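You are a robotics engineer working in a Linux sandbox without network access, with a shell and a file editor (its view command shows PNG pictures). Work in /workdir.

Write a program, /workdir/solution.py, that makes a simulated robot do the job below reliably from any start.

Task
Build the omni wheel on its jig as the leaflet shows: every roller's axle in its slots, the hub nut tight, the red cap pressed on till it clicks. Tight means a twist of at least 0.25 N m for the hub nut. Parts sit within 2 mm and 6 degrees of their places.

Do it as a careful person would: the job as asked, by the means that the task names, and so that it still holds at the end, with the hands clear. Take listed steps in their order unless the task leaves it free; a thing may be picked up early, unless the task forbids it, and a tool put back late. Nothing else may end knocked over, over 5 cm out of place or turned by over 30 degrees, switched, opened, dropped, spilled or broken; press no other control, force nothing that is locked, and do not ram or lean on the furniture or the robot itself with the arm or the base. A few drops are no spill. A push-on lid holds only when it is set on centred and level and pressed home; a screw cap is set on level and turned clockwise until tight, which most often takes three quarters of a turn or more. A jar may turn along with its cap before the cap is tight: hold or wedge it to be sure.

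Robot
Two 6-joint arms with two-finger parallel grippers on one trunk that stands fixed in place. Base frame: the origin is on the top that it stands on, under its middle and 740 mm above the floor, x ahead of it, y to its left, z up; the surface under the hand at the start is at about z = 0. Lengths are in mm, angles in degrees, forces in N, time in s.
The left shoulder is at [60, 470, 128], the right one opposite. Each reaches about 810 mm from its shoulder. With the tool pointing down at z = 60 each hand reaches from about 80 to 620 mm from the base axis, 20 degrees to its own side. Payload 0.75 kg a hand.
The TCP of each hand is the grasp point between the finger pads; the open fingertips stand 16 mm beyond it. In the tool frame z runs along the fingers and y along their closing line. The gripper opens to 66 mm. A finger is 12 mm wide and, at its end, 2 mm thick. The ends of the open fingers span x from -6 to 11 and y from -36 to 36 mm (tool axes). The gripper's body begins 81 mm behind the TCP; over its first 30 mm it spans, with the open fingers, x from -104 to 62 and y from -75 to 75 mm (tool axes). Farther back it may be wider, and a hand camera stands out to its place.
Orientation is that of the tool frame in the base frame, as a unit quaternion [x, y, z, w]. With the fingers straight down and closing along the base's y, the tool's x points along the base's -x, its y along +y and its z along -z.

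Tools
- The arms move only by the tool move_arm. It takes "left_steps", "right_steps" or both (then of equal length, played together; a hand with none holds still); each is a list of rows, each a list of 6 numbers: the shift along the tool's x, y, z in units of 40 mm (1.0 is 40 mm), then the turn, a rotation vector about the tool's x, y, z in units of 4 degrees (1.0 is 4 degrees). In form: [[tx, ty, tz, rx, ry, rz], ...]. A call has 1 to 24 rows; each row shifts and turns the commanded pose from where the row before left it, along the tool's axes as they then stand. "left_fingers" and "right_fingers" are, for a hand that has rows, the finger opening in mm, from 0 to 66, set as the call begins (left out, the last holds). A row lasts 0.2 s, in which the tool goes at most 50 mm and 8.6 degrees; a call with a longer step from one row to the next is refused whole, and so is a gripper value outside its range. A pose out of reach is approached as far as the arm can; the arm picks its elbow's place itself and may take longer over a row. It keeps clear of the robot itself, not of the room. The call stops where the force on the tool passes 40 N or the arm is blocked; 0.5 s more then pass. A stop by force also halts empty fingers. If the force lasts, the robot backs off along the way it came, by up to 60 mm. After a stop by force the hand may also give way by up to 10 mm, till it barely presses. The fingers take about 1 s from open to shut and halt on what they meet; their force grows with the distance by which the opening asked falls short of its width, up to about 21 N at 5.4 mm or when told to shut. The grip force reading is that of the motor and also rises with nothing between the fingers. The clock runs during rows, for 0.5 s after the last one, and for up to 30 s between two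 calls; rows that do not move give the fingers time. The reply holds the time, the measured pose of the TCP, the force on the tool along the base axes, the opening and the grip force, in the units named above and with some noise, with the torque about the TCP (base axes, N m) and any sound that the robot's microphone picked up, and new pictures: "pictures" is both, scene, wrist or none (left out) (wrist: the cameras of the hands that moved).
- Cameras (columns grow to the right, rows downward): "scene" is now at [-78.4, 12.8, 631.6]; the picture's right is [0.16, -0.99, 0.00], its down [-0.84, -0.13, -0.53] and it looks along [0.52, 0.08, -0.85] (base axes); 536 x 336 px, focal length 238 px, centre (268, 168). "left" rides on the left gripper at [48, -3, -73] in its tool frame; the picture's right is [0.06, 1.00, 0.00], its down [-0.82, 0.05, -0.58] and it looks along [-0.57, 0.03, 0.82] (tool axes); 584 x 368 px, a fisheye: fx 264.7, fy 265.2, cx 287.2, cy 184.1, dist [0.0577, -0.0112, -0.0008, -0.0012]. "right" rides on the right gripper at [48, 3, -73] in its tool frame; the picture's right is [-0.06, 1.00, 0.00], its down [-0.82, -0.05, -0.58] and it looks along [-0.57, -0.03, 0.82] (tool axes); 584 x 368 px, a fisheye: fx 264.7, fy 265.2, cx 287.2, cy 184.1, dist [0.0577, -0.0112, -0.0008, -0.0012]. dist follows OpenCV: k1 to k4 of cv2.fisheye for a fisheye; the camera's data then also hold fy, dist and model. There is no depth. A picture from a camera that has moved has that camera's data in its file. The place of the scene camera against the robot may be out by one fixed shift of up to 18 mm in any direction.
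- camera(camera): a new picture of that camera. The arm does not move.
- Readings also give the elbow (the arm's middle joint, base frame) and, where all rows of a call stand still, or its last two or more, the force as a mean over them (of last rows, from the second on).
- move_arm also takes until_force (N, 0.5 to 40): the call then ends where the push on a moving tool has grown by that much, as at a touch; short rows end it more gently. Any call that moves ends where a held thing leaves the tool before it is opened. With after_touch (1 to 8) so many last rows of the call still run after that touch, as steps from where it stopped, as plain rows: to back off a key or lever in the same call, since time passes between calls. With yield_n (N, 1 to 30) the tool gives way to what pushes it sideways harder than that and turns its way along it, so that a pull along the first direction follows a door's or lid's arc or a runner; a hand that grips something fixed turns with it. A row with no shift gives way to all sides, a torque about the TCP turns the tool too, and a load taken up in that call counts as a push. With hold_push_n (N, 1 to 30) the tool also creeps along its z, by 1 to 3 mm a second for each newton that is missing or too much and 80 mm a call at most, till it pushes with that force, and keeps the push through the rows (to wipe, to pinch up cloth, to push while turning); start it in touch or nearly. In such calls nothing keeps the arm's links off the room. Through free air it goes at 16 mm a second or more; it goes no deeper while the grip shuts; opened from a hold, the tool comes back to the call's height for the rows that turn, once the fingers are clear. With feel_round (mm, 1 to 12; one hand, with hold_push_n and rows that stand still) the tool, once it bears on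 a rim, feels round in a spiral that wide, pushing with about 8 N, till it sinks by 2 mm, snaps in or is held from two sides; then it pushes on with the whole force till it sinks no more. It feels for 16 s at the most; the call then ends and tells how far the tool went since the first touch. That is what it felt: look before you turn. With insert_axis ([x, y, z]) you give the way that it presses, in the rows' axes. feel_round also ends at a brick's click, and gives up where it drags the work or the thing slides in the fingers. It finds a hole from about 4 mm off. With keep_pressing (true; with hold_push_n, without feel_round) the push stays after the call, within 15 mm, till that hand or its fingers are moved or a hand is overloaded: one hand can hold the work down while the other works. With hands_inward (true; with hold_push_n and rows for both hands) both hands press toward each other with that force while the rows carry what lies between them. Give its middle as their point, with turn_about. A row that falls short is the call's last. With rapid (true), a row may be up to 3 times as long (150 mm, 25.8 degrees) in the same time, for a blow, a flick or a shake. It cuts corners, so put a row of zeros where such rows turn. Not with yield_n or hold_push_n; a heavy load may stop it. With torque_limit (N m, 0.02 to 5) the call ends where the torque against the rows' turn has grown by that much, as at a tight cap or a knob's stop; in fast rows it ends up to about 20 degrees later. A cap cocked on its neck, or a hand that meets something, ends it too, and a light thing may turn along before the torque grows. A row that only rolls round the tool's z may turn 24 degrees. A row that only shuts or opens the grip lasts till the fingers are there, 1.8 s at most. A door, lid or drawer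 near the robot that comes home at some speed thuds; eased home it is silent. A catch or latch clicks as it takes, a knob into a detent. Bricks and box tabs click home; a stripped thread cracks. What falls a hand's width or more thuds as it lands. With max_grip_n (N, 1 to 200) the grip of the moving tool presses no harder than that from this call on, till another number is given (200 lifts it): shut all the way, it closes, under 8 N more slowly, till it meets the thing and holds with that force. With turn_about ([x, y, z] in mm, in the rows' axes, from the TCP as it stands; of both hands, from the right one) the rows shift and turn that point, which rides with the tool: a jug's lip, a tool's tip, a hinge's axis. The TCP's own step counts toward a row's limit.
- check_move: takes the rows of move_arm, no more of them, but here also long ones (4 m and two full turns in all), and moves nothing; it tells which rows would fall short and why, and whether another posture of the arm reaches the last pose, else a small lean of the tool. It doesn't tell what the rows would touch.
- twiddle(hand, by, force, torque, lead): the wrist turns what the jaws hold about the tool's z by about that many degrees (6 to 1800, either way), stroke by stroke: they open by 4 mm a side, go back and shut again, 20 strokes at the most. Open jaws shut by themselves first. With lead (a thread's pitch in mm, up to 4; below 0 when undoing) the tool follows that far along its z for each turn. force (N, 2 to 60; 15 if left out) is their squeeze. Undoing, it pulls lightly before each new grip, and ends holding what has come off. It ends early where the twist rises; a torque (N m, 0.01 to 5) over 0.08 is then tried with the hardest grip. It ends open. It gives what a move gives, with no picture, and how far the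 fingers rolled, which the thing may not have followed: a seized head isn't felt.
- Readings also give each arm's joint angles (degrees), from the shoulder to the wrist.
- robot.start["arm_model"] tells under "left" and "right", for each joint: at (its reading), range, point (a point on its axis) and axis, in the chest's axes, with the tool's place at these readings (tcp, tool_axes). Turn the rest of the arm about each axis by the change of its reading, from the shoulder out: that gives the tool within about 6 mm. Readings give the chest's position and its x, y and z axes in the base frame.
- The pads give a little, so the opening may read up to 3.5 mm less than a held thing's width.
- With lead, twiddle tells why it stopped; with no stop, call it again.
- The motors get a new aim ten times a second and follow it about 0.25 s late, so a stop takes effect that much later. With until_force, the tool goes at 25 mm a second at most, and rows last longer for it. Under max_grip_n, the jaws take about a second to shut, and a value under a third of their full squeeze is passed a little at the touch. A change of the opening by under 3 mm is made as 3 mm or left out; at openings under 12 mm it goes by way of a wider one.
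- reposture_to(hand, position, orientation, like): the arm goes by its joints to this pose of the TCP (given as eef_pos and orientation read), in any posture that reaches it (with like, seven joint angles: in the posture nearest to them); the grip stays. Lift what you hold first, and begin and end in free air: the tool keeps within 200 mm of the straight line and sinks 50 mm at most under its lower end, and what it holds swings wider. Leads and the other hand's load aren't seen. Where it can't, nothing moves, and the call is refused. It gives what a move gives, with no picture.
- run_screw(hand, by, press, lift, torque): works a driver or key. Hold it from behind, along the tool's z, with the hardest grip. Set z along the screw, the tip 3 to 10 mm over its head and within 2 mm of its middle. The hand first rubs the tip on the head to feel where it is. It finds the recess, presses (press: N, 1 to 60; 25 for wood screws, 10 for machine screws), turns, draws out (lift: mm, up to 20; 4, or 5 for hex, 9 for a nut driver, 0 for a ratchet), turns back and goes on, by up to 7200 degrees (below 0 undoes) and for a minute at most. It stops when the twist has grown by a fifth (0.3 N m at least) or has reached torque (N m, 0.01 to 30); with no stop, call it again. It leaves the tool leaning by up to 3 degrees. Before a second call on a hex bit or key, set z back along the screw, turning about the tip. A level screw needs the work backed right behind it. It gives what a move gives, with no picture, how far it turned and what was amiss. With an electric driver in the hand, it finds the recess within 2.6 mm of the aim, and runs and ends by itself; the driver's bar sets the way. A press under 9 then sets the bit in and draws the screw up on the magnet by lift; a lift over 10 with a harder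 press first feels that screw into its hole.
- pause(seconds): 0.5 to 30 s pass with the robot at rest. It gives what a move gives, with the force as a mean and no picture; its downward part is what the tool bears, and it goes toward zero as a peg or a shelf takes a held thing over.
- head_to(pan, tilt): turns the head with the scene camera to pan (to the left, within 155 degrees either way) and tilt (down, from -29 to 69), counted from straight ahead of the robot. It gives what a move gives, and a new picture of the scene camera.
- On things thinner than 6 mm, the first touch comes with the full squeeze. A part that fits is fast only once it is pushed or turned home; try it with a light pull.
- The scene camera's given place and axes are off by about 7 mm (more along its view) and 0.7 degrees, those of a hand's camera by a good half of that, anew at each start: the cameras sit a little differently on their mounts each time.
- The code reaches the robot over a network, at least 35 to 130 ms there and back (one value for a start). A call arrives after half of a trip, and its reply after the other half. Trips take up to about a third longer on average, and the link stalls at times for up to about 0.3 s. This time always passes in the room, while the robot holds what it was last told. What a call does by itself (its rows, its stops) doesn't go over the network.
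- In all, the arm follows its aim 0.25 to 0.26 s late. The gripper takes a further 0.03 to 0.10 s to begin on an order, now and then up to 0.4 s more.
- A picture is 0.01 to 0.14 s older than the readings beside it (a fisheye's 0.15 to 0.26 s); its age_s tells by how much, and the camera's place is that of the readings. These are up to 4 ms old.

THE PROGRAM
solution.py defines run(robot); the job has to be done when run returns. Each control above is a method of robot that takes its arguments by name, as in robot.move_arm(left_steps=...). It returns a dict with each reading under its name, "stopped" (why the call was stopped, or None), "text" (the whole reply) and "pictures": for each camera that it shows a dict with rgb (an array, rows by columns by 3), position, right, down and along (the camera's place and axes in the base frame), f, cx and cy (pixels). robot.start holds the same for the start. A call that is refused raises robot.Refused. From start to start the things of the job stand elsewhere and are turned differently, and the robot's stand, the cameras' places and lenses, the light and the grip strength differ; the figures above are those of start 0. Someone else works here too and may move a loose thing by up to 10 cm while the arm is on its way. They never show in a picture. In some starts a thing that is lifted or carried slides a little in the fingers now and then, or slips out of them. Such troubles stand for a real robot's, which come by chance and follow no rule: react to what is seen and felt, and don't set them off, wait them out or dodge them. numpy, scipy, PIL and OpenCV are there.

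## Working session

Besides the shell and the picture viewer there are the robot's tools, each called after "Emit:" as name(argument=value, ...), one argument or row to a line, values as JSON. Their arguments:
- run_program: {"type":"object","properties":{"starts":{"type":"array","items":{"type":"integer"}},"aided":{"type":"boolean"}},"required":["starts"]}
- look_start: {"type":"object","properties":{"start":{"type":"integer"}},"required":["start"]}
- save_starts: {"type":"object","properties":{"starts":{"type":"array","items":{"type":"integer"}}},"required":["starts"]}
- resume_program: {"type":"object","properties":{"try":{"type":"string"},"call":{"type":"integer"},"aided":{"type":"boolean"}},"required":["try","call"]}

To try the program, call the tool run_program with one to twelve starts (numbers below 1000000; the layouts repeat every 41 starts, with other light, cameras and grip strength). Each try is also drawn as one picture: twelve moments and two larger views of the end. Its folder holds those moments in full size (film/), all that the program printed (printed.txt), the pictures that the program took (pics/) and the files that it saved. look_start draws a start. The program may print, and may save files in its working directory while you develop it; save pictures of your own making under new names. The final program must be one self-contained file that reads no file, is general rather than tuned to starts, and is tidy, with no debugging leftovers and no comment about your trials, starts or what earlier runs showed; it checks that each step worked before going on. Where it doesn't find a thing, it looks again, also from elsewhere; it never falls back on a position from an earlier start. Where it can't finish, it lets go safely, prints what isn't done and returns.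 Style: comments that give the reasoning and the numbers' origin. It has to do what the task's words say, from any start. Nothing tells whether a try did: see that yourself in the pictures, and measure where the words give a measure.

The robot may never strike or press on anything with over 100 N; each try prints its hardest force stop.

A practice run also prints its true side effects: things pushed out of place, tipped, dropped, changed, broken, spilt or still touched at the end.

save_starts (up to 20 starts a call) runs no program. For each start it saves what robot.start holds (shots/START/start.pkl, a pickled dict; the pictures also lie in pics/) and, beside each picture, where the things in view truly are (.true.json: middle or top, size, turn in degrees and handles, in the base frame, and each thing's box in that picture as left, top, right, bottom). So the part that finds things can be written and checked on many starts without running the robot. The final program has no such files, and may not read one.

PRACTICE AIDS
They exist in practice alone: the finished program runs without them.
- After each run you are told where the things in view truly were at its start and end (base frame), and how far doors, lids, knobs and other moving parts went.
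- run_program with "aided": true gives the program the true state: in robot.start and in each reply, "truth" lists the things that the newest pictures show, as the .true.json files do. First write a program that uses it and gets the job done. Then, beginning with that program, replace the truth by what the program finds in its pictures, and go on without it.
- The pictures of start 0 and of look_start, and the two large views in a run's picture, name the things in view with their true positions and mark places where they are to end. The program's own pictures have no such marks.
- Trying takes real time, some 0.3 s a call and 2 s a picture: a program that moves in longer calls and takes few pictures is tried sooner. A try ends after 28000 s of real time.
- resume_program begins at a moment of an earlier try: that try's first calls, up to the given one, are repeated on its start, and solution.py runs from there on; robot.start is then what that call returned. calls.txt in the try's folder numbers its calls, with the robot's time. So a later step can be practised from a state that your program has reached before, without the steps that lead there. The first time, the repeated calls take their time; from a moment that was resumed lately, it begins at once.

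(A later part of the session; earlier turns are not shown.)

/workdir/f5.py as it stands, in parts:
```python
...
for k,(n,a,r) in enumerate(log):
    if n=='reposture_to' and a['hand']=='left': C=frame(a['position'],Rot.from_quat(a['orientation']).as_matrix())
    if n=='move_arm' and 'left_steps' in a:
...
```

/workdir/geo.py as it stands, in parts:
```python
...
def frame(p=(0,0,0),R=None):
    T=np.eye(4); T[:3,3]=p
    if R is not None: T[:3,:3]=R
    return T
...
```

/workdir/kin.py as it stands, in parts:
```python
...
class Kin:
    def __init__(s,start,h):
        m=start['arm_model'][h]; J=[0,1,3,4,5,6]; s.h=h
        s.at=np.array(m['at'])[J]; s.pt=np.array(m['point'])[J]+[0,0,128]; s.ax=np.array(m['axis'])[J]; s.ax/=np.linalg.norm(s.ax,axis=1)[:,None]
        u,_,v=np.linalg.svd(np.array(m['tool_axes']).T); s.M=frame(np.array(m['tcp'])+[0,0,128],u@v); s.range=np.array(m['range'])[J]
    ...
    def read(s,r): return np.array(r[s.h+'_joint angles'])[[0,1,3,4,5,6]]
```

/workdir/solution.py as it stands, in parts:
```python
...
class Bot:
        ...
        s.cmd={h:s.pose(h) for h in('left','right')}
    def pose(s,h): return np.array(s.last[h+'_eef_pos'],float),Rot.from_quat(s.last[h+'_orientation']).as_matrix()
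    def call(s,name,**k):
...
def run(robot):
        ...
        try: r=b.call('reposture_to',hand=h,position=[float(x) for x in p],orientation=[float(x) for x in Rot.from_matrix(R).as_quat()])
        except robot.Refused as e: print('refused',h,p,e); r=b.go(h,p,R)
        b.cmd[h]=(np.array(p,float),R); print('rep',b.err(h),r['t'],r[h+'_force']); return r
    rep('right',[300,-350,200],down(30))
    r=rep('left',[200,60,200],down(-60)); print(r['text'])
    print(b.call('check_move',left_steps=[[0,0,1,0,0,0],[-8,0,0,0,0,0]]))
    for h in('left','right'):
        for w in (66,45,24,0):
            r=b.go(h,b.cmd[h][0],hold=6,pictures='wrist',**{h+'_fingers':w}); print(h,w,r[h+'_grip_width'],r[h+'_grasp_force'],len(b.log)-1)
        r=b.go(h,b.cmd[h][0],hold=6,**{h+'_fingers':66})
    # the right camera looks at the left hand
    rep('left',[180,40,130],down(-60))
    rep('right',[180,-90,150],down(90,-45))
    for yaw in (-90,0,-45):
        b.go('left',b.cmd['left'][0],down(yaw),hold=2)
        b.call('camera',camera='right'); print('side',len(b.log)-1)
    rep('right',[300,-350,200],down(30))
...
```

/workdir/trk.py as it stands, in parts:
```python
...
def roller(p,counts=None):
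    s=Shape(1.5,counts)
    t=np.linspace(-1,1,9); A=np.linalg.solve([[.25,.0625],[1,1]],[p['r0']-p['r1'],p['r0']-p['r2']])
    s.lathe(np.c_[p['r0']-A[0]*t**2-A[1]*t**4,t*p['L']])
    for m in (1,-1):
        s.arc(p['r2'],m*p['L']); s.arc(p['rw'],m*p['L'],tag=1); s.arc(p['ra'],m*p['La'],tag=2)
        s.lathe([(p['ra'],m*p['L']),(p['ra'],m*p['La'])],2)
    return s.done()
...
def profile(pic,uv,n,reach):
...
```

View /workdir/v/a.png

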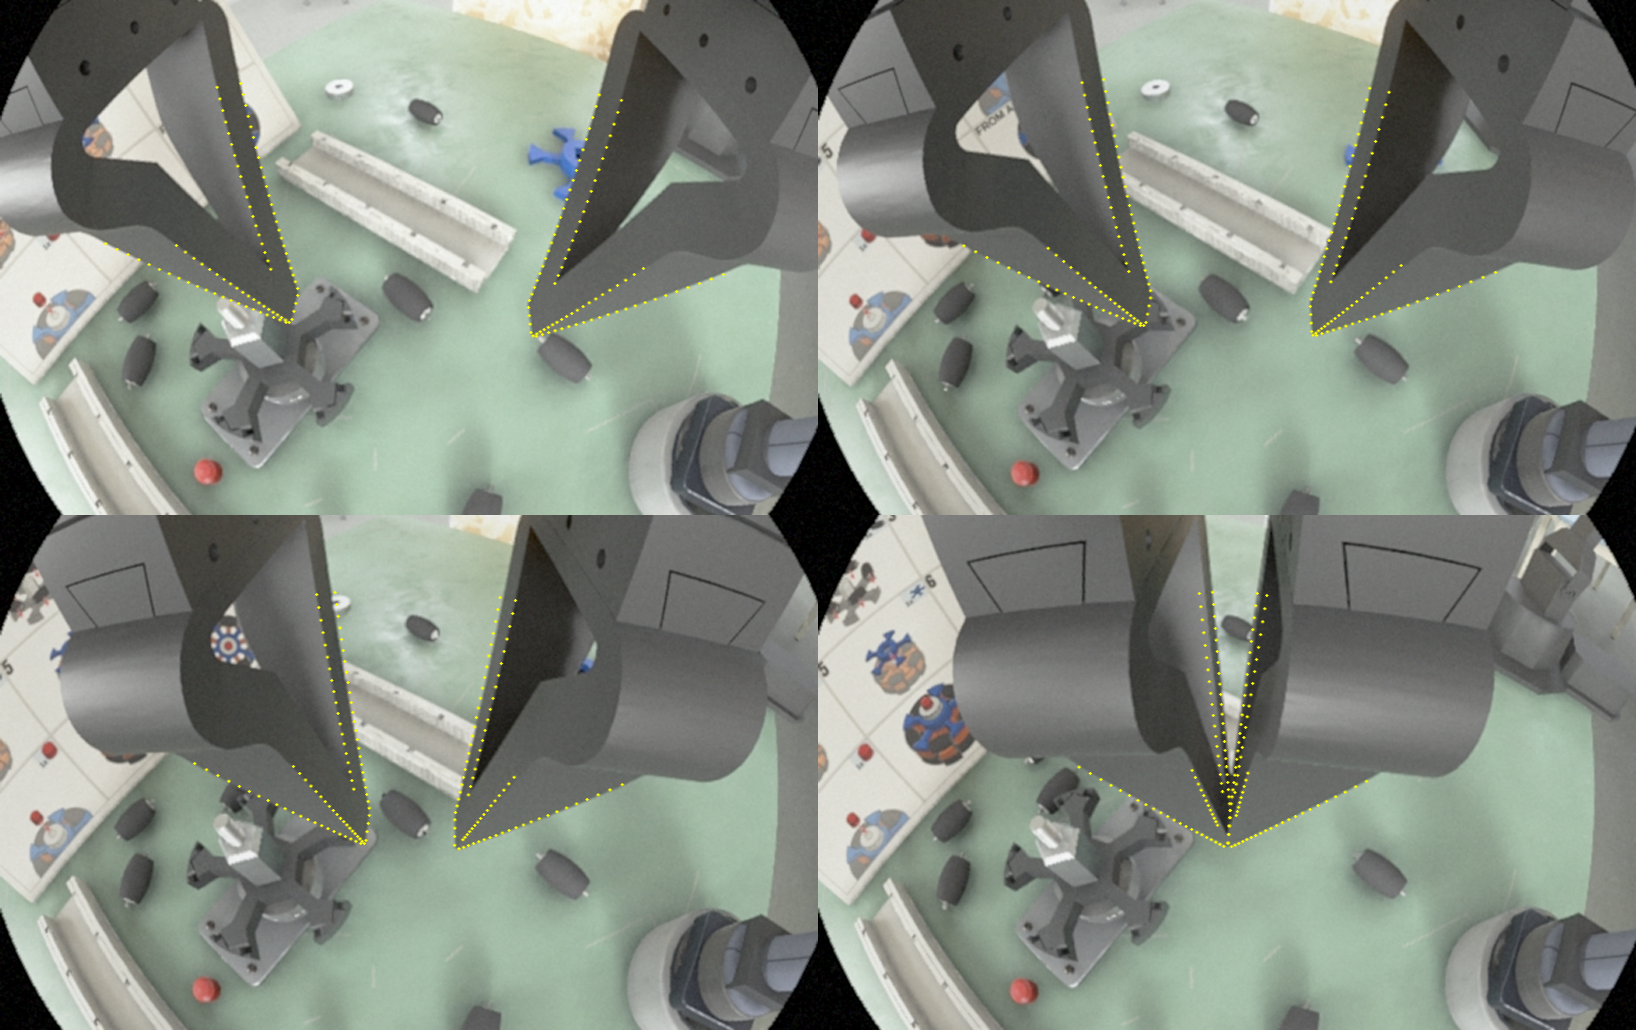

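View /workdir/v/b.png

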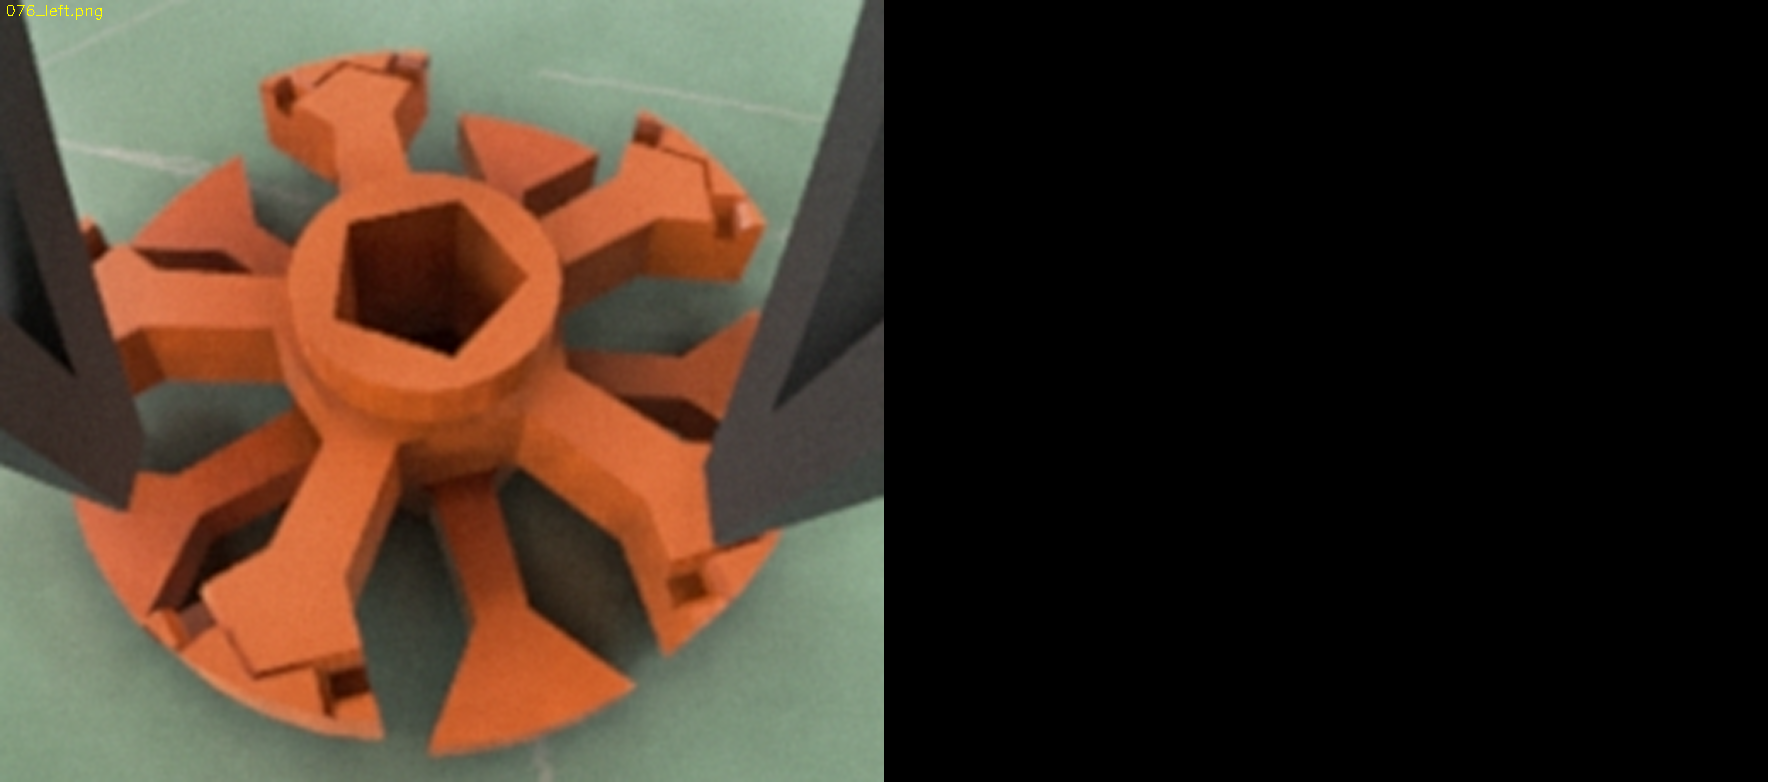

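```bash
mkdir -p /workdir/src; cd /workdir/src; cat > s0_head.py <<'E'
"""Build the omni wheel on its jig.

The leaflet's order: five rollers into the hub plate, the middle plate, five rollers into that,
the cover plate, the hub nut, the red cap.

The arms' readings are several millimetres and degrees off, and an axle's slot forgives less than
2 mm. So every part has an edge model, which is fitted to the pictures of the hand cameras: that
calibrates each arm, measures how a part lies in the fingers, aims it, and checks it afterwards.

Lengths are in mm, angles in degrees; a pose is a 4 x 4 matrix.
"""
import cv2
import numpy as np
from scipy.spatial import ConvexHull
from scipy.spatial.transform import Rotation


class Trouble(Exception):
    """A step did not work out."""


# ---------------------------------------------------------------------------------------------
# Poses
# ---------------------------------------------------------------------------------------------

def rot(vector):
    return cv2.Rodrigues(np.radians(np.asarray(vector, float)))[0]


def rotvec(matrix):
    return np.degrees(Rotation.from_matrix(matrix).as_rotvec())


def pose(x=0., y=0., z=0., rx=0., ry=0., rz=0.):
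    """A shift, then a turn given as a rotation vector."""
    T = np.eye(4)
    T[:3, :3], T[:3, 3] = rot((rx, ry, rz)), (x, y, z)
    return T


def placed(point, matrix):
    T = np.eye(4)
    T[:3, :3], T[:3, 3] = matrix, point
    return T


def inv(T):
    return placed(-T[:3, :3].T @ T[:3, 3], T[:3, :3].T)


def apply(T, points):
    return np.asarray(points, float) @ T[:3, :3].T + T[:3, 3]


def twist(T):
    """The six numbers that pose() makes T from."""
    return np.r_[T[:3, 3], rotvec(T[:3, :3])]


def raised(T, height):
    return pose(z=height) @ T


def heading(T):
    return np.degrees(np.arctan2(T[1, 0], T[0, 0]))


def tilt(T):
    return np.degrees(np.arccos(np.clip(T[2, 2], -1, 1)))


def apart(A, B):
    """The level distance between two poses."""
    return np.hypot(*(A[:2, 3] - B[:2, 3]))


def wrap(angle, period=360):
    return (angle + period / 2) % period - period / 2


def polar(r, angle, z=0.):
    a = np.radians(angle)
    return np.stack(np.broadcast_arrays(r * np.cos(a), r * np.sin(a), z), -1)


def level(points, z):
    points = np.array(points, float)
    return np.c_[points[:, :2], np.full(len(points), z)]


def orthonormal(columns):
    u, _, v = np.linalg.svd(np.array(columns, float).T)
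    return u @ v


E
cat > s1_shapes.py <<'E'
# ---------------------------------------------------------------------------------------------
# Models of the things
# ---------------------------------------------------------------------------------------------

class Shape:
    """A rigid thing: points on its edges, to fit to pictures, and convex solids, which hide what
    lies behind them and which the hand must keep clear of."""

    def __init__(self, step=2.5):
        self.step = step                        # distance between edge points
        self.sharp = np.zeros((0, 6))           # points on sharp edges, with the edge's direction
        self.rings = np.zeros((0, 4))           # round about z: r, z and the profile's direction
        self.planes = np.zeros((0, 4))          # the solids' faces, solid after solid
        self.first = []                         # each solid's first face
        self.corners = np.zeros((0, 3))
        self.parts = []                         # (shape, pose) whose edges count as this one's

    def _along(self, points):
        points = np.array(points, float)
        for a, b in zip(points[:-1], points[1:]):
            length = np.linalg.norm(b - a)
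            n = max(1, round(length / self.step))
            yield np.c_[a + np.outer((np.arange(n) + .5) / n, b - a), np.tile((b - a) / length, (n, 1))]

    def line(self, points, closed=False):
        points = np.r_[points, points[:1]] if closed else points
        self.sharp = np.vstack([self.sharp, *self._along(points)])

    def arc(self, r, z, start=0, end=360, centre=(0, 0, 0)):
        n = max(1, round(np.radians(end - start) * r / self.step))
        a = start + (np.arange(n) + .5) / n * (end - start)
        self.sharp = np.r_[self.sharp, np.c_[polar(r, a, z) + centre, polar(1, a + 90)]]

    def solid(self, points):
        self.first.append(len(self.planes))
        self.planes = np.r_[self.planes, np.unique(ConvexHull(points).equations.round(4), axis=0)]
        self.corners = np.r_[self.corners, points]

    def prism(self, outline, bottom, top):
        self.solid(np.r_[level(outline, bottom), level(outline, top)])

    def box(self, xs, ys, zs):
        self.solid([(x, y, z) for x in xs for y in ys for z in zs])

    def lathe(self, profile):
        """A round body about z, from its (r, z) profile."""
        self.rings = np.vstack([self.rings, *self._along(profile)])
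        self.solid(np.concatenate([polar(r, np.arange(0, 360, 22.5), z) for r, z in profile]))

    def add(self, part, T, edges=True):
        normals = part.planes[:, :3] @ T[:3, :3].T
        self.first += [len(self.planes) + k for k in part.first]
        self.planes = np.r_[self.planes, np.c_[normals, part.planes[:, 3] - normals @ T[:3, 3]]]
        self.corners = np.r_[self.corners, apply(T, part.corners)]
        if edges:
            self.parts.append((part, T))
        return self

    def edges(self, eye):
        """Edge points and directions, with the outlines that the round bodies have from eye."""
        r, z, dr, dz = self.rings.T
        cosine = (r + dr / dz * (eye[2] - z)) / (np.hypot(*eye[:2]) + 1e-6)
        ok = abs(cosine) < .97
        facing, half = np.degrees(np.arctan2(eye[1], eye[0])), np.degrees(np.arccos(cosine[ok]))
        found = [self.sharp] + [np.c_[polar(r[ok], a, z[ok]), polar(dr[ok], a, dz[ok])]
                                for a in (facing - half, facing + half)]
        for part, T in self.parts:
            e = part.edges(apply(inv(T), eye))
            found.append(np.c_[apply(T, e[:, :3]), e[:, 3:] @ T[:3, :3].T])
        return np.concatenate(found)

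    def _heights(self, points):
        planes = self.planes.astype(np.float32)
        return planes[:, :3] @ points.T.astype(np.float32) + planes[:, 3:]

    def hides(self, points, eye, grow=-.3):
        """Which points lie behind a solid (grown by that much), seen from eye."""
        if not self.first or not len(points):
            return np.zeros(len(points), bool)
        e, p = self._heights(eye[None]) - grow, self._heights(points) - grow
        with np.errstate(divide='ignore', invalid='ignore'):
            cross = e / (e - p)                 # where the ray from the eye passes each face
        enter = np.maximum.reduceat(np.where(e > 0, np.where(p > 0, 2, cross), 0), self.first)
        leave = np.minimum.reduceat(np.where((e <= 0) & (p > 0), cross, 1), self.first)
        return (enter < leave).any(0)

    def distance(self, points):
        """From each point to the nearest solid; it comes out short near the corners."""
        return np.maximum.reduceat(self._heights(points), self.first).min(0)


# All measures below come from fitting these models to hand-camera pictures. A part's z runs up
# from its underside; the corners of the five-sided post and holes lie at 0, 72, ... degrees.
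FIVE = 72 * np.arange(5)
WHEEL_RADIUS = 61.7
SLOT_RADIUS = 52.0          # from the wheel's axis to a roller's middle
HUB_TOP = 47.0              # the hub plate's upper face, over the table
MIDDLE_TOP = 27.3           # the middle plate's slotted face, over its underside
AXLE_DEPTH = 4.0            # a seated axle's middle, under the slotted face
STUD_TOP = 113.5


def add_spider(shape, turn, stem, gap, disc, bottom, top, slotted=False):
    """Five arms: stems of half width stem, whose heads leave twice gap free for a roller."""
    c, s = np.cos(np.radians(36)), np.sin(np.radians(36))

    def face(u):
        return np.array([u * c + gap * s, u * s - gap * c, 0])

    root, knee = np.array([np.sqrt(disc ** 2 - stem ** 2), stem, 0]), np.array([(gap + stem * c) / s, stem, 0])
    tip, slot_in, slot_out = face(np.sqrt(WHEEL_RADIUS ** 2 - gap ** 2)), face(47.9), face(55.5)
    head, neck = np.degrees(np.arctan2(tip[1], tip[0])), np.degrees(np.arcsin(stem / disc))
    mirror = np.array([1, -1, 1])
    for angle in turn + FIVE:
        R = rot((0, 0, angle)).T
        for side in (1, mirror):
            def at(z, *points):
                return level(np.array(points) * side @ R, z)
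            shape.line(at(bottom, root, knee, tip))
            if slotted:
                shape.line(at(top, root, knee, slot_in, (47.9 / c, 0, 0)))
                shape.line(at(top, slot_out, tip))
            else:
                shape.line(at(top, root, knee, tip))
            for corner in (knee, tip):
                shape.line(np.r_[at(bottom, corner), at(top, corner)])
        for z in (bottom, top):
            shape.arc(WHEEL_RADIUS, z, angle - head, angle + head)
        shape.arc(disc, top if slotted else bottom, angle + neck, angle + 72 - neck)
        inner = root * (.9, 1, 1)
        shape.prism(np.array([inner, knee, knee * mirror, inner * mirror]) @ R, bottom, top)
        shape.prism(np.r_[[knee, knee * mirror], polar(WHEEL_RADIUS, np.linspace(-head, head, 4))] @ R, bottom, top)


def hub_shape():
    """The hub plate with its post and stud; z counts from the table."""
    shape = Shape()
    add_spider(shape, 0, 5.15, 21.25, 21.7, 30.5, HUB_TOP, slotted=True)
    shape.lathe([(21.7, 18), (21.7, HUB_TOP)])
    shape.arc(21.7, 18)
    post = np.array([polar(15, FIVE, HUB_TOP), polar(15, FIVE, 88.6), polar(11.9, FIVE, 93)])
    for ring in post:
        shape.line(ring, closed=True)
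    for k in range(5):
        shape.line(post[:, k])
    shape.solid(post.reshape(-1, 3))
    shape.lathe([(5, 93), (5, STUD_TOP)])
    shape.arc(5, STUD_TOP)
    return shape


def jig_shape():
    shape = Shape()
    x, y, z = 34.3, 74.5, 7.2
    shape.lathe([(30.2, z), (30.2, 18)])
    shape.arc(30.2, z)
    shape.arc(30.2, 18)
    for m in (1, -1):                           # the plate's corners are rounded over 8 mm
        shape.line([(m * x, 8 - y, z), (m * x, y - 8, z)])
        shape.line([(8 - x, m * y, z), (x - 8, m * y, z)])
        for n in (1, -1):
            shape.arc(3.5, z, centre=(m * 24.1, n * 64.2, 0))
    shape.box((-x, x), (-y, y), (0, z))
    return shape


def middle_shape():
    shape = Shape()
    add_spider(shape, 0, 4.35, 22.85, 21.6, 0, 10.8)
    add_spider(shape, 36, 5.2, 21.2, 21.6, 10.8, MIDDLE_TOP, slotted=True)
    shape.lathe([(21.6, 0), (21.6, MIDDLE_TOP)])
    shape.lathe([(19.7, MIDDLE_TOP), (19.7, 36.3)])
    shape.arc(19.7, 36.3)
    shape.line(polar(15.1, FIVE, 36.3), closed=True)
    return shape


def cover_shape():
    shape = Shape()
    add_spider(shape, 36, 4.25, 22.8, 26.2, 0, 7.7)
    shape.lathe([(26.2, 0), (26.2, 18.5)])
    shape.arc(26.2, 18.5)
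    shape.line(polar(15.05, FIVE, 18.5), closed=True)
    return shape


def roller_shape():
    """A roller about its middle, with the axle along x."""
    shape = Shape(1.5)
    t = np.linspace(-1, 1, 7)
    shape.lathe(np.c_[12 - 2.73 * t ** 2 - .44 * t ** 4, 19.1 * t])
    for m in (1, -1):
        shape.arc(8.83, m * 19.1)
        shape.arc(5.16, m * 19.1)               # the bright washer
        shape.lathe([(1.86, m * 19.1), (1.86, m * 24.5)])
        shape.arc(1.86, m * 24.5)
    return Shape().add(shape, pose(ry=90))


def nut_shape():
    shape = Shape(1.5)
    shape.lathe([(19, 0), (19, 12)])
    for r, z in ((19, 0), (19, 12), (5, 12)):
        shape.arc(r, z)
    return shape


def cap_shape():
    shape = Shape(1.)
    shape.lathe([(9, 0), (9, 14)])
    shape.arc(9, 0)
    shape.arc(9, 14)
    return shape


def rack_shape():
    """A channel along x, open at both ends."""
    shape = Shape(6)
    for m in (1, -1):
        for y, z in ((32, 0), (32, 20), (22, 20)):
            shape.line([(-122, m * y, z), (122, m * y, z)])
        shape.line([(m * 122, -32, 0), (m * 122, 32, 0)])
        shape.box((-122, 122), (m * 22, m * 32), (0, 20))
    shape.box((-122, 122), (-32, 32), (0, 4))
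    return shape


def finger_shape(side):
    """A finger in the tool's frame, as it stands when the hand is shut."""
    shape, mirror = Shape(), np.array([1, side, 1])
    near, far, outer = (9, 0, 14.9), (-1.2, 0, 14.9), (9, .55, 14.9)
    knee, back, bulge = (18.8, 4, -35), (-19.4, 4.45, -42), (19.3, 21.35, -35)
    for points in ((back, far, near, knee), (outer, bulge), ((-13, 6.1, -45), (3.4, 1.3, -2))):
        shape.line(np.array(points) * mirror)
    shape.solid(np.array([near, far, outer, (-1.2, 2, 14.9), knee, back, bulge, (-19.4, 24, -42)]) * mirror)
    side_view = (18.8, -35), (25.5, -42), (27, -48), (25, -54), (19, -57), (19, -81), (-24, -81), (-24, -46)
    shape.solid(np.array([(x, y, z) for x, z in side_view for y in (4.5, min(27, 4 - z / 2))]) * mirror)
    return shape


HUB = Shape().add(hub_shape(), pose()).add(jig_shape(), pose())
SHAPES = dict(roller=roller_shape(), middle=middle_shape(), cover=cover_shape(), nut=nut_shape(),
              cap=cap_shape(), rack=rack_shape())
FINGERS = {side: finger_shape(side) for side in (1, -1)}
FINGERTIP = np.array([3.9, 0, 14.9])            # between the fingertips, in the tool's frame


def jaws(opening):
    shape = Shape()
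    for side, finger in FINGERS.items():
        shape.add(finger, pose(y=side * opening / 2))
    return shape


E
cat > s2_fit.py <<'E'
# ---------------------------------------------------------------------------------------------
# Fitting a model to a picture
# ---------------------------------------------------------------------------------------------

class Picture:
    """One picture, with the camera's pose and the known things that stand in its view."""

    GAMMA = 1.5     # undoes enough of the camera's tone curve for an edge to lie where it looks

    def __init__(self, data, camera=None):
        self.rgb = data['rgb']
        self.focal = np.array([data['f'], data.get('fy', data['f'])])
        self.centre = np.array([data['cx'], data['cy']])
        self.dist = data.get('dist')
        self.given = placed(data['position'], orthonormal([data['right'], data['down'], data['along']]))
        self.camera = self.given if camera is None else camera
        self.blockers = []                      # (shape, pose, margin)
        self.linear = cv2.GaussianBlur(255 * (self.rgb.astype(np.float32) / 255) ** self.GAMMA, (0, 0), .6)
        smooth = cv2.GaussianBlur(self.linear, (0, 0), .8)
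        gx, gy = cv2.Sobel(smooth, -1, 1, 0) / 8, cv2.Sobel(smooth, -1, 0, 1) / 8
        xx, xy, yy = (gx * gx).sum(2), (gx * gy).sum(2), (gy * gy).sum(2)
        # The edges' direction as a doubled angle, fading out under 4 grey levels a pixel.
        self.grain = cv2.GaussianBlur(np.dstack([xx - yy, 2 * xy]) / (xx + yy + 16)[..., None], (0, 0), 1.2)

    def _bend(self, angle):
        return 1 + sum(k * angle ** (2 * n + 2) for n, k in enumerate(self.dist))

    def project(self, points):
        """The pixels of points that are given in the camera's frame."""
        if self.dist is None:
            return points[..., :2] / np.maximum(points[..., 2:], 1e-6) * self.focal + self.centre
        r = np.hypot(points[..., 0], points[..., 1]) + 1e-9
        angle = np.minimum(np.arctan2(r, points[..., 2]), 1.6)
        return points[..., :2] * (angle * self._bend(angle) / r)[..., None] * self.focal + self.centre

    def pixels(self, points):
        return self.project(apply(inv(self.camera), points))

    def rays(self, pixels):
        """Unit rays in the camera's frame."""
        m = (np.asarray(pixels, float) - self.centre) / self.focal
        r = np.linalg.norm(m, axis=-1, keepdims=True) + 1e-9
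        angle = np.arctan(r)
        if self.dist is not None:
            for _ in range(8):
                angle = r / self._bend(angle)
        return np.concatenate([m * np.sin(angle) / r, np.cos(angle)], -1)

    def shows(self, points, blockers=()):
        """Which points lie in the picture and behind no known thing."""
        local = apply(inv(self.camera), points)
        u, v = self.project(local).T
        height, width = self.rgb.shape[:2]
        ok = (u > 4) & (u < width - 5) & (v > 4) & (v < height - 5)
        ok &= local[:, 2] > .55 * np.hypot(local[:, 0], local[:, 1])    # a fisheye's round frame
        for shape, T, margin in [*self.blockers, *blockers]:
            back = inv(T)
            ok[ok] = ~shape.hides(apply(back, points[ok]), apply(back, self.camera[:3, 3]), margin)
        return ok

    def visible_edges(self, shape, T, blockers=()):
        eye = apply(inv(T), self.camera[:3, 3])
        edges = shape.edges(eye)
        edges = edges[self.shows(apply(T, edges[:, :3]), blockers)]
        sight = edges[:, :3] - eye
        sight /= np.linalg.norm(sight, axis=1, keepdims=True)
        edges = edges[abs((sight * edges[:, 3:]).sum(1)) < .95]         # not those seen end on
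        return edges[~shape.hides(edges[:, :3], eye)]

    def outline(self, edges, T):
        """The pixels of edge points, and the edges' normals there."""
        pixels = self.pixels(apply(T, edges[:, :3]))
        along = self.pixels(apply(T, edges[:, :3] + .1 * edges[:, 3:])) - pixels
        return pixels, along[:, ::-1] * (-1, 1) / (np.linalg.norm(along, axis=1, keepdims=True) + 1e-12)

    def steps(self, pixels, normals, reach):
        """Along each normal: where the colour steps, and how sure (0 to 1) each step is."""
        k = np.arange(-reach - 1, reach + 1.01, .5)
        tangents = normals[:, ::-1] * (1, -1)
        grid = (pixels[:, None, None] + k[:, None] * normals[:, None, None]
                + np.array([-1.5, 0, 1.5])[:, None, None] * tangents[:, None, None])
        colour = cv2.remap(self.linear, grid.astype(np.float32).reshape(-1, len(k), 2), None, cv2.INTER_CUBIC,
                           borderMode=cv2.BORDER_REPLICATE).reshape(len(pixels), 3, len(k), 3).mean(1)
        slope = np.linalg.norm(colour[:, 2:] - colour[:, :-2], axis=2)
        # The cameras' grain is about 1.5 grey levels in the dark and 5.5 in white.
        grey = (np.maximum(colour.mean(2)[:, 2:-2], 0) / 255 + 1e-3) ** (1 / self.GAMMA)
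        noise = (1.5 + 4 * grey) * self.GAMMA * grey ** (self.GAMMA - 1)
        a, b, c = slope[:, :-2], slope[:, 1:-1], slope[:, 2:]
        peak = (b > a) & (b >= c)
        where = k[2:-2] + .25 * (a - c) / np.minimum(a - 2 * b + c, -1e-6)
        return np.where(peak, where, 0), np.where(peak, b ** 2 / (b ** 2 + (1.5 * noise) ** 2), 0)

    def slide(self, shape, T, reach, blockers=()):
        """Swing a model about the camera, by up to reach pixels, to where its edges fit best."""
        edges = self.visible_edges(shape, T, blockers)
        if len(edges) < 8:
            return T
        pixels, normals = self.outline(edges[::max(1, len(edges) // 300)], T)
        shifts = np.arange(-(reach // 2), reach // 2 + 1) * 2
        u, v = np.round(pixels).astype(int).T
        grain = self.grain[np.clip(v[:, None, None] + shifts[:, None], 0, self.rgb.shape[0] - 1),
                           np.clip(u[:, None, None] + shifts, 0, self.rgb.shape[1] - 1)]
        doubled = np.c_[normals[:, 0] ** 2 - normals[:, 1] ** 2, 2 * normals.prod(1)]
        match = np.einsum('nk,nijk->ij', doubled, grain)
        row, column = np.unravel_index(match.argmax(), match.shape)
        middle = pixels.mean(0)
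        swing = np.degrees(np.cross(self.rays(middle), self.rays(middle + (shifts[column], shifts[row]))))
        return self.camera @ pose(0, 0, 0, *swing) @ inv(self.camera) @ T

    def fit(self, shape, T, doubt, widths=(4, 2.5, 1.5, 1, .8), blockers=(), prior=None):
        """Move a model from T till its edges lie on the picture's.

        doubt is the spread of the six pose numbers about prior (or T), in the model's own frame.
        Each round weighs the colour steps that lie within about its width (pixels) of an edge.
        """
        prior = T if prior is None else prior
        stiffness = np.diag(1 / np.array(doubt, float) ** 2)
        for n, width in enumerate(widths):
            if n % 2 == 0:
                edges = self.visible_edges(shape, T, blockers)
            if len(edges) < 8:
                return Fit(prior, 0., 0, stiffness)
            pixels, normals = self.outline(edges, T)
            where, sure = self.steps(pixels, normals, np.ceil(2.5 * width))
            J = np.array([((self.pixels(apply(T @ pose(*d), edges[:, :3])) - pixels) * normals).sum(1) * 100
                          for d in np.eye(6) * .01]).T
            strain, change = twist(inv(prior) @ T), np.zeros(6)
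            for _ in range(5):
                w = sure * np.exp(-.5 * ((where - (J @ change)[:, None]) / width) ** 2)
                total = w.sum(1) + 1e-9
                weight = (w * sure).sum(1) / (total + .25) / (2 * width) ** 2
                information = J.T @ (J * weight[:, None]) + stiffness
                change = np.linalg.solve(information, J.T @ (weight * (w * where).sum(1) / total) - stiffness @ strain)
            T = T @ pose(*change)
        score = (sure * (abs(where - (J @ change)[:, None]) < 1)).max(1).mean()
        return Fit(T, score, len(edges), information)


class Fit:
    """A fitted pose; score is the share of the count visible edge points that lie on an edge."""

    def __init__(self, T, score, count, information):
        self.pose, self.score, self.count, self.spread = T, float(score), count, np.linalg.inv(information)


E
```

```text
(no output)
```

```bash
cd /workdir/src; cat > s3_arm.py <<'E'
# ---------------------------------------------------------------------------------------------
# The arms
# ---------------------------------------------------------------------------------------------

SIDES = ('left', 'right')
OPEN = 66.


class Calibration:
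    """A Kalman filter for what the readings don't tell.

    For each arm: six joint offsets, the sag of three joints under their load, and the camera's
    error on its mount (six numbers). Then the hub's x, y and heading, which both arms see.
    """

    def __init__(self):
        arm = [1, 1, 1, 2, 2, 2] + [.5, .5, 1] + [3, 3, 3, .4, .4, .4]      # the task's error figures
        self.state = np.zeros(33)
        self.spread = np.diag(np.array(2 * arm + [30, 30, 10]) ** 2.)

    def of(self, side):
        return self.state[15 * SIDES.index(side):][:15]

    @property
    def hub(self):
        return pose(*self.state[30:32], rz=self.state[32])

    def learn(self, misfit, noise):
        """Take in a measurement: misfit() is zero, give or take noise, at the true state."""
        before = self.state.copy()
        for _ in range(2):
            here, value = self.state.copy(), misfit()
            J = np.zeros((len(value), len(here)))
            for k, step in enumerate(np.eye(len(here)) * .01):
                self.state = here + step
                J[:, k] = (misfit() - value) * 100
            value = value + J @ (before - here)
            weight = np.linalg.inv(J @ self.spread @ J.T + noise)
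            if value @ weight @ value > 60:     # far beyond chance for six numbers: a false fit
                self.state = before
                return False
            gain = self.spread @ J.T @ weight
            self.state = before - gain @ value
        self.spread = self.spread - gain @ J @ self.spread
        return True


class Arm:
    """One arm. Poses here are those where the tool truly is, as far as the calibration knows.

    Its joints q are: waist, the upper arm's lean from upright, the elbow's bend, forearm roll,
    wrist bend, wrist roll.
    """

    # The joints' ranges in arm_model, less a margin; the elbow stays well short of straight.
    LOWEST = np.array([-170, -85, 14, -120, 12, -170])
    HIGHEST = np.array([170, 78, 160, 120, 122, 170])
    # How far off a joint comes to rest after a small move, as measured.
    SCATTER = np.array([.07, .2, .25, .1, .13, .15])

    def __init__(self, robot, side, calibration):
        self.robot, self.side, self.calibration = robot, side, calibration
        model = robot.start['arm_model'][side]
        shoulder, elbow, wrist = np.array(model['point'])[[1, 3, 5]]
        self.shoulder = shoulder + robot.start['chest position']
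        self.links = np.linalg.norm([elbow - shoulder, wrist - elbow, model['tcp'] - wrist], axis=1)
        self.note(robot.start)
        self.mount = inv(self.forward(self.q)) @ Picture(robot.start['pictures'][side]).given
        self.aim = self.q.copy()                # the joints of the commanded pose
        self.bias = np.zeros((2, 6))            # what has been learnt on top of play()
        self.lost = False                       # whether a stop has left the commanded pose unknown
        self.load = None                        # (shape, its pose in the tool's frame)

    def forward(self, q):
        upper, fore, hand = self.links
        return (pose(*self.shoulder, rz=q[0]) @ pose(ry=q[1]) @ pose(z=upper, ry=q[2]) @ pose(z=fore, rz=q[3])
                @ pose(ry=q[4]) @ pose(z=hand, rz=q[5]))

    def inverse(self, T):
        upper, fore, hand = self.links
        w = T[:3, 3] - hand * T[:3, 2] - self.shoulder
        bend = np.arccos(np.clip((w @ w - upper ** 2 - fore ** 2) / (2 * upper * fore), -1, 1))
        lean = np.arctan2(np.hypot(*w[:2]), w[2]) - np.arctan2(fore * np.sin(bend), upper + fore * np.cos(bend))
        q = np.degrees([np.arctan2(w[1], w[0]), lean, bend])
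        R = (rot((0, 0, q[0])) @ rot((0, q[1] + q[2], 0))).T @ T[:3, :3]
        return np.r_[q, np.degrees([np.arctan2(R[1, 2], R[0, 2]), np.arccos(np.clip(R[2, 2], -1, 1)),
                                    np.arctan2(R[2, 1], -R[2, 0])])]

    @staticmethod
    def loads(q):
        """The weight's leverage on shoulder, elbow and wrist; about 1 when stretched out level."""
        upper, fore, hand = np.sin(np.radians([q[1], q[1] + q[2], q[1] + q[2] + q[4]]))
        return np.array([(upper + fore) / 2, fore, hand])

    def offsets(self, q):
        numbers = self.calibration.of(self.side)
        shoulder, elbow, wrist = numbers[6:9] * self.loads(q)
        return numbers[:6] + (0, shoulder, elbow, 0, wrist, 0)

    def tool_at(self, q):
        return self.forward(q + self.offsets(q))

    def joints_for(self, T):
        q = self.inverse(T)
        return q - self.offsets(q - self.offsets(q))

    @property
    def tool(self):
        return self.tool_at(self.q)

    @property
    def camera(self):
        """The camera's pose in the tool's frame."""
        return self.mount @ pose(*self.calibration.of(self.side)[9:])

    def slack(self, T):
        """How many degrees the joints have to spare at a pose; below 0 it is out of reach."""
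        q = self.joints_for(T)
        return min((q - self.LOWEST).min(), (self.HIGHEST - q).min())

    def play(self, q):
        """Command less reading, for a joint that last moved down (row 0) or up (row 1)."""
        return self.bias + [[-.17, -2.25, -.7, -.15, -.25, -.25], [.17, -.15, .1, .15, .2, .25]]

    def note(self, reply):
        self.reply = reply
        self.q = self.inverse(placed(reply[self.side + '_eef_pos'],
                                     Rotation.from_quat(reply[self.side + '_orientation']).as_matrix()))
        self.opening = reply[self.side + '_grip_width']
        return reply

    def send(self, aims, fingers=None, **options):
        """Command a run of joint angles, one row each."""
        for first in range(0, len(aims), 24):
            rows, chunk = [], aims[first:first + 24]
            for aim in chunk:
                rows.append((twist(inv(self.forward(self.aim)) @ self.forward(aim)) / (40, 40, 40, 4, 4, 4)).tolist())
                self.aim = np.array(aim)
            options[self.side + '_steps'] = rows
            if fingers is not None:
                options[self.side + '_fingers'] = float(fingers)
            if self.note(self.robot.move_arm(**options))['stopped']:
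                self.lost = True
                self.aim = self.q + self.play(self.q).mean(0)
                break
        return self.reply

    def follow(self, path, free=True, **options):
        """Go through a run of joint angles. Each joint is commanded beyond its goal by the play
        that its friction takes up in the direction it is going."""
        lead, before, aims = self.aim - self.q, self.q, []
        for q in path:
            down, up = self.play(q)
            wanted = np.where(q > before + 1e-4, up, np.where(q < before - 1e-4, down, lead))
            lead = lead + np.clip(wanted - lead, -2.5, 2.5)     # that keeps a row within its limits
            aims.append(q + lead)
            before = q
        last_step = path[-1] - (path[-2] if len(path) > 1 else self.q)
        start = self.q
        self.send(aims, **options)
        if free and not self.lost:
            for k in np.flatnonzero((abs(self.q - start) > .3) & ((self.q - start) * last_step > 0)):
                self.bias[int(last_step[k] > 0), k] += .3 * np.clip(path[-1][k] - self.q[k], -.5, .5)
        return self.reply

    def glide(self, goal, pace=6., **options):
        """Move straight to a pose at pace mm a row, slowing down at the end."""
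        start = self.tool
        shift, turn = goal[:3, 3] - start[:3, 3], rotvec(goal[:3, :3] @ start[:3, :3].T)
        n = int(np.ceil(max(np.linalg.norm(shift) / pace, np.linalg.norm(turn) / min(pace, 5), 1)))
        shares = np.r_[np.arange(1, n) / n, 1 - .3 / n, 1]
        return self.follow([self.joints_for(placed(start[:3, 3] + s * shift, rot(s * turn) @ start[:3, :3]))
                            for s in shares], **options)

    def correction(self, goal, allowed, point):
        """The joint move that should leave the least error at a point of the tool, and the error
        now; errors count in units of allowed (x, y, z and turns, base axes). A joint that moves
        comes to rest a little off, so it is used only where it does more good than harm."""
        def error(q):
            T = self.tool_at(q)
            return np.r_[apply(goal, point) - apply(T, point), rotvec(goal[:3, :3] @ T[:3, :3].T)] / allowed

        now = error(self.q)
        J = np.array([now - error(self.q + step) for step in np.eye(6) * .01]).T * 100
        harm = ((J * self.SCATTER) ** 2).sum(0)
        best, least = np.zeros(6), now @ now
        for choice in range(1, 64):
            used = (choice >> np.arange(6) & 1).astype(bool)
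            move = np.linalg.solve(J[:, used].T @ J[:, used] + .02 * np.eye(used.sum()), J[:, used].T @ now)
            left = ((now - J[:, used] @ move) ** 2).sum() + harm[used].sum()
            if left < least:
                best, least = np.zeros(6), left
                best[used] = move
        return best, now

    def settle(self, goal, allowed, point=FINGERTIP, tries=5, free=True):
        """Work the error of a point of the tool down to what is allowed."""
        for _ in range(tries):
            move, error = self.correction(goal, np.array(allowed, float), point)
            if abs(error).max() < 1 or not move.any():
                break
            self.follow([self.q + move * share for share in (.5, 1)], free)

    def resync(self):
        """In free air: give the robot a commanded pose that is known again."""
        T = self.forward(self.aim)
        self.note(self.robot.reposture_to(hand=self.side, position=T[:3, 3].tolist(),
                                          orientation=Rotation.from_matrix(T[:3, :3]).as_quat().tolist()))
        self.lost = False

    def set_fingers(self, opening, **options):
        return self.send([self.aim], opening, **options)

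    def look(self):
        """A picture from the hand's camera, with the fingers and the load marked as in the way."""
        data = self.robot.camera(camera=self.side)['pictures'][self.side]
        picture = Picture(data, self.tool @ self.camera)
        picture.blockers.append((jaws(self.opening), self.tool, 1.2))
        return picture

    def learn_from(self, picture, fit, expected, which=range(6)):
        """Calibrate on a thing whose true pose is expected(), in those of its six numbers that count."""
        seen, which = inv(picture.camera) @ fit.pose, list(which)
        noise = fit.spread + np.diag([.4, .4, .4, .15, .15, .15]) ** 2      # what the arm model leaves over
        known = self.calibration.learn(lambda: twist(inv(expected()) @ self.tool @ self.camera @ seen)[which],
                                       noise[np.ix_(which, which)])
        picture.move_to(self.tool @ self.camera)
        fit.pose = picture.camera @ seen
        return known


E
python3 - <<'E'
s=open('/workdir/src/s2_fit.py').read()
s=s.replace('''    def _bend(self, angle):''','''    def move_to(self, camera):
        """Correct the camera's pose; the hand in the picture goes with it."""
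        shift = camera @ inv(self.camera)
        self.camera, self.blockers = camera, [(shape, shift @ T, margin) for shape, T, margin in self.blockers]

    def _bend(self, angle):''')
open('/workdir/src/s2_fit.py','w').write(s)
E
cd /workdir; cat > build.sh <<'E'
#!/bin/bash
# ./build.sh [extra files]  -> solution.py ; core.py is the same without extras
cd /workdir; cat src/s?_*.py > core.py; cat core.py "$@" > solution.py; python3 -m py_compile solution.py
E
chmod +x build.sh
cat > dbg.py <<'E'


# ---- development only ----
import pickle, time, builtins
np.set_printoptions(suppress=True, linewidth=200, precision=2)
LOG = []
class Spy:
    def __init__(s, robot): s.r = robot; s.start = robot.start; s.Refused = robot.Refused; s.n = 0; s.truth = robot.start.get('truth', []); s.t = 0; LOG.append(('start', {}, {k: v for k, v in robot.start.items() if k != 'pictures'}))
    def __getattr__(s, name):
        f = getattr(s.r, name)
        def g(**k):
            s.n += 1; r = f(**k); s.t = r.get('t', s.t)
            if r.get('truth'): s.truth = r['truth']
            LOG.append((name, k, {a: b for a, b in r.items() if a != 'pictures'}))
            if r.get('stopped'): print(f'  [{s.n}] STOP', r['stopped'][:150])
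            return r
        return g
def savelog(): pickle.dump(LOG, open('log.pkl', 'wb'))
def down(x, y, z, yaw=0, pitch=0, roll=0): return pose(x, y, z, rz=yaw) @ pose(ry=180) @ pose(ry=pitch) @ pose(rx=roll)
def draw(pic, items, k=2, g=.75):
    im = cv2.resize((255 * (pic.rgb[..., ::-1] / 255.) ** g).astype(np.uint8), None, fx=k, fy=k, interpolation=cv2.INTER_CUBIC)
    for j, (shape, T, *bl) in enumerate(items):
        e = pic.visible_edges(shape, T, *bl)
        if len(e):
            for u, v in pic.pixels(apply(T, e[:, :3])): cv2.circle(im, (int(((u + .5) * k - .5) * 16), int(((v + .5) * k - .5) * 16)), 10, [(0, 255, 255), (255, 0, 255), (255, 255, 0)][j % 3], -1, cv2.LINE_AA, 4)
    return np.ascontiguousarray(im[::-1, ::-1] if pic.dist is not None else im)
def jmove(a, goal, **k):
    q0, q1 = a.q, a.joints_for(goal); n = int(np.ceil(max(abs(q1 - q0).max() / 3.5, 2)))
    return a.follow([q0 + (q1 - q0) * s for s in np.r_[np.arange(1, n) / n, 1 - .3 / n, 1]], **k)
E
cat > e3.py <<'E'
def run(robot):
    t0=time.time(); print('wall',t0)
    robot=Spy(robot); cal=Calibration(); A={s:Arm(robot,s,cal) for s in SIDES}
    rng=np.random.default_rng(1); rec=[]
    for s,m in(('left',1),('right',-1)): jmove(A[s],down(280,m*480,260,0)); A[s].resync()
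    for s,m in(('left',1),('right',-1)):
        a=A[s]
        for r in (230,330,430,500,560):
            c=a.shoulder+polar(r,-m*70); c[2]=0
            g=down(c[0],c[1],150,-m*70+rng.uniform(-90,90)); jmove(a,g)
            for k in range(3):
                g2=pose(*rng.normal(size=2)*4,0)@g
                for z,pace in((-30,6),(-40,3),(0,12)):
                    goal=raised(g2,z); q0=a.q; a.glide(goal,pace); f=lambda:apply(a.tool,FINGERTIP)-apply(goal,FINGERTIP)
                    e0=f(); rec.append((s,q0,a.q,a.aim,a.joints_for(goal),pace)); n=robot.n
                    if z<0:
                        a.settle(goal,(.3,.3,1.5,.7,.7,.5)); print(s[0],r,z,e0,'->',f(),rotvec(a.tool[:3,:3]@goal[:3,:3].T),robot.n-n)
        jmove(a,down(280,m*480,260,0))
    pickle.dump(rec,open('rec.pkl','wb')); savelog(); print('wall',time.time(),time.time()-t0,robot.t)
E
./build.sh dbg.py e3.py
```

```text
(no output)
```

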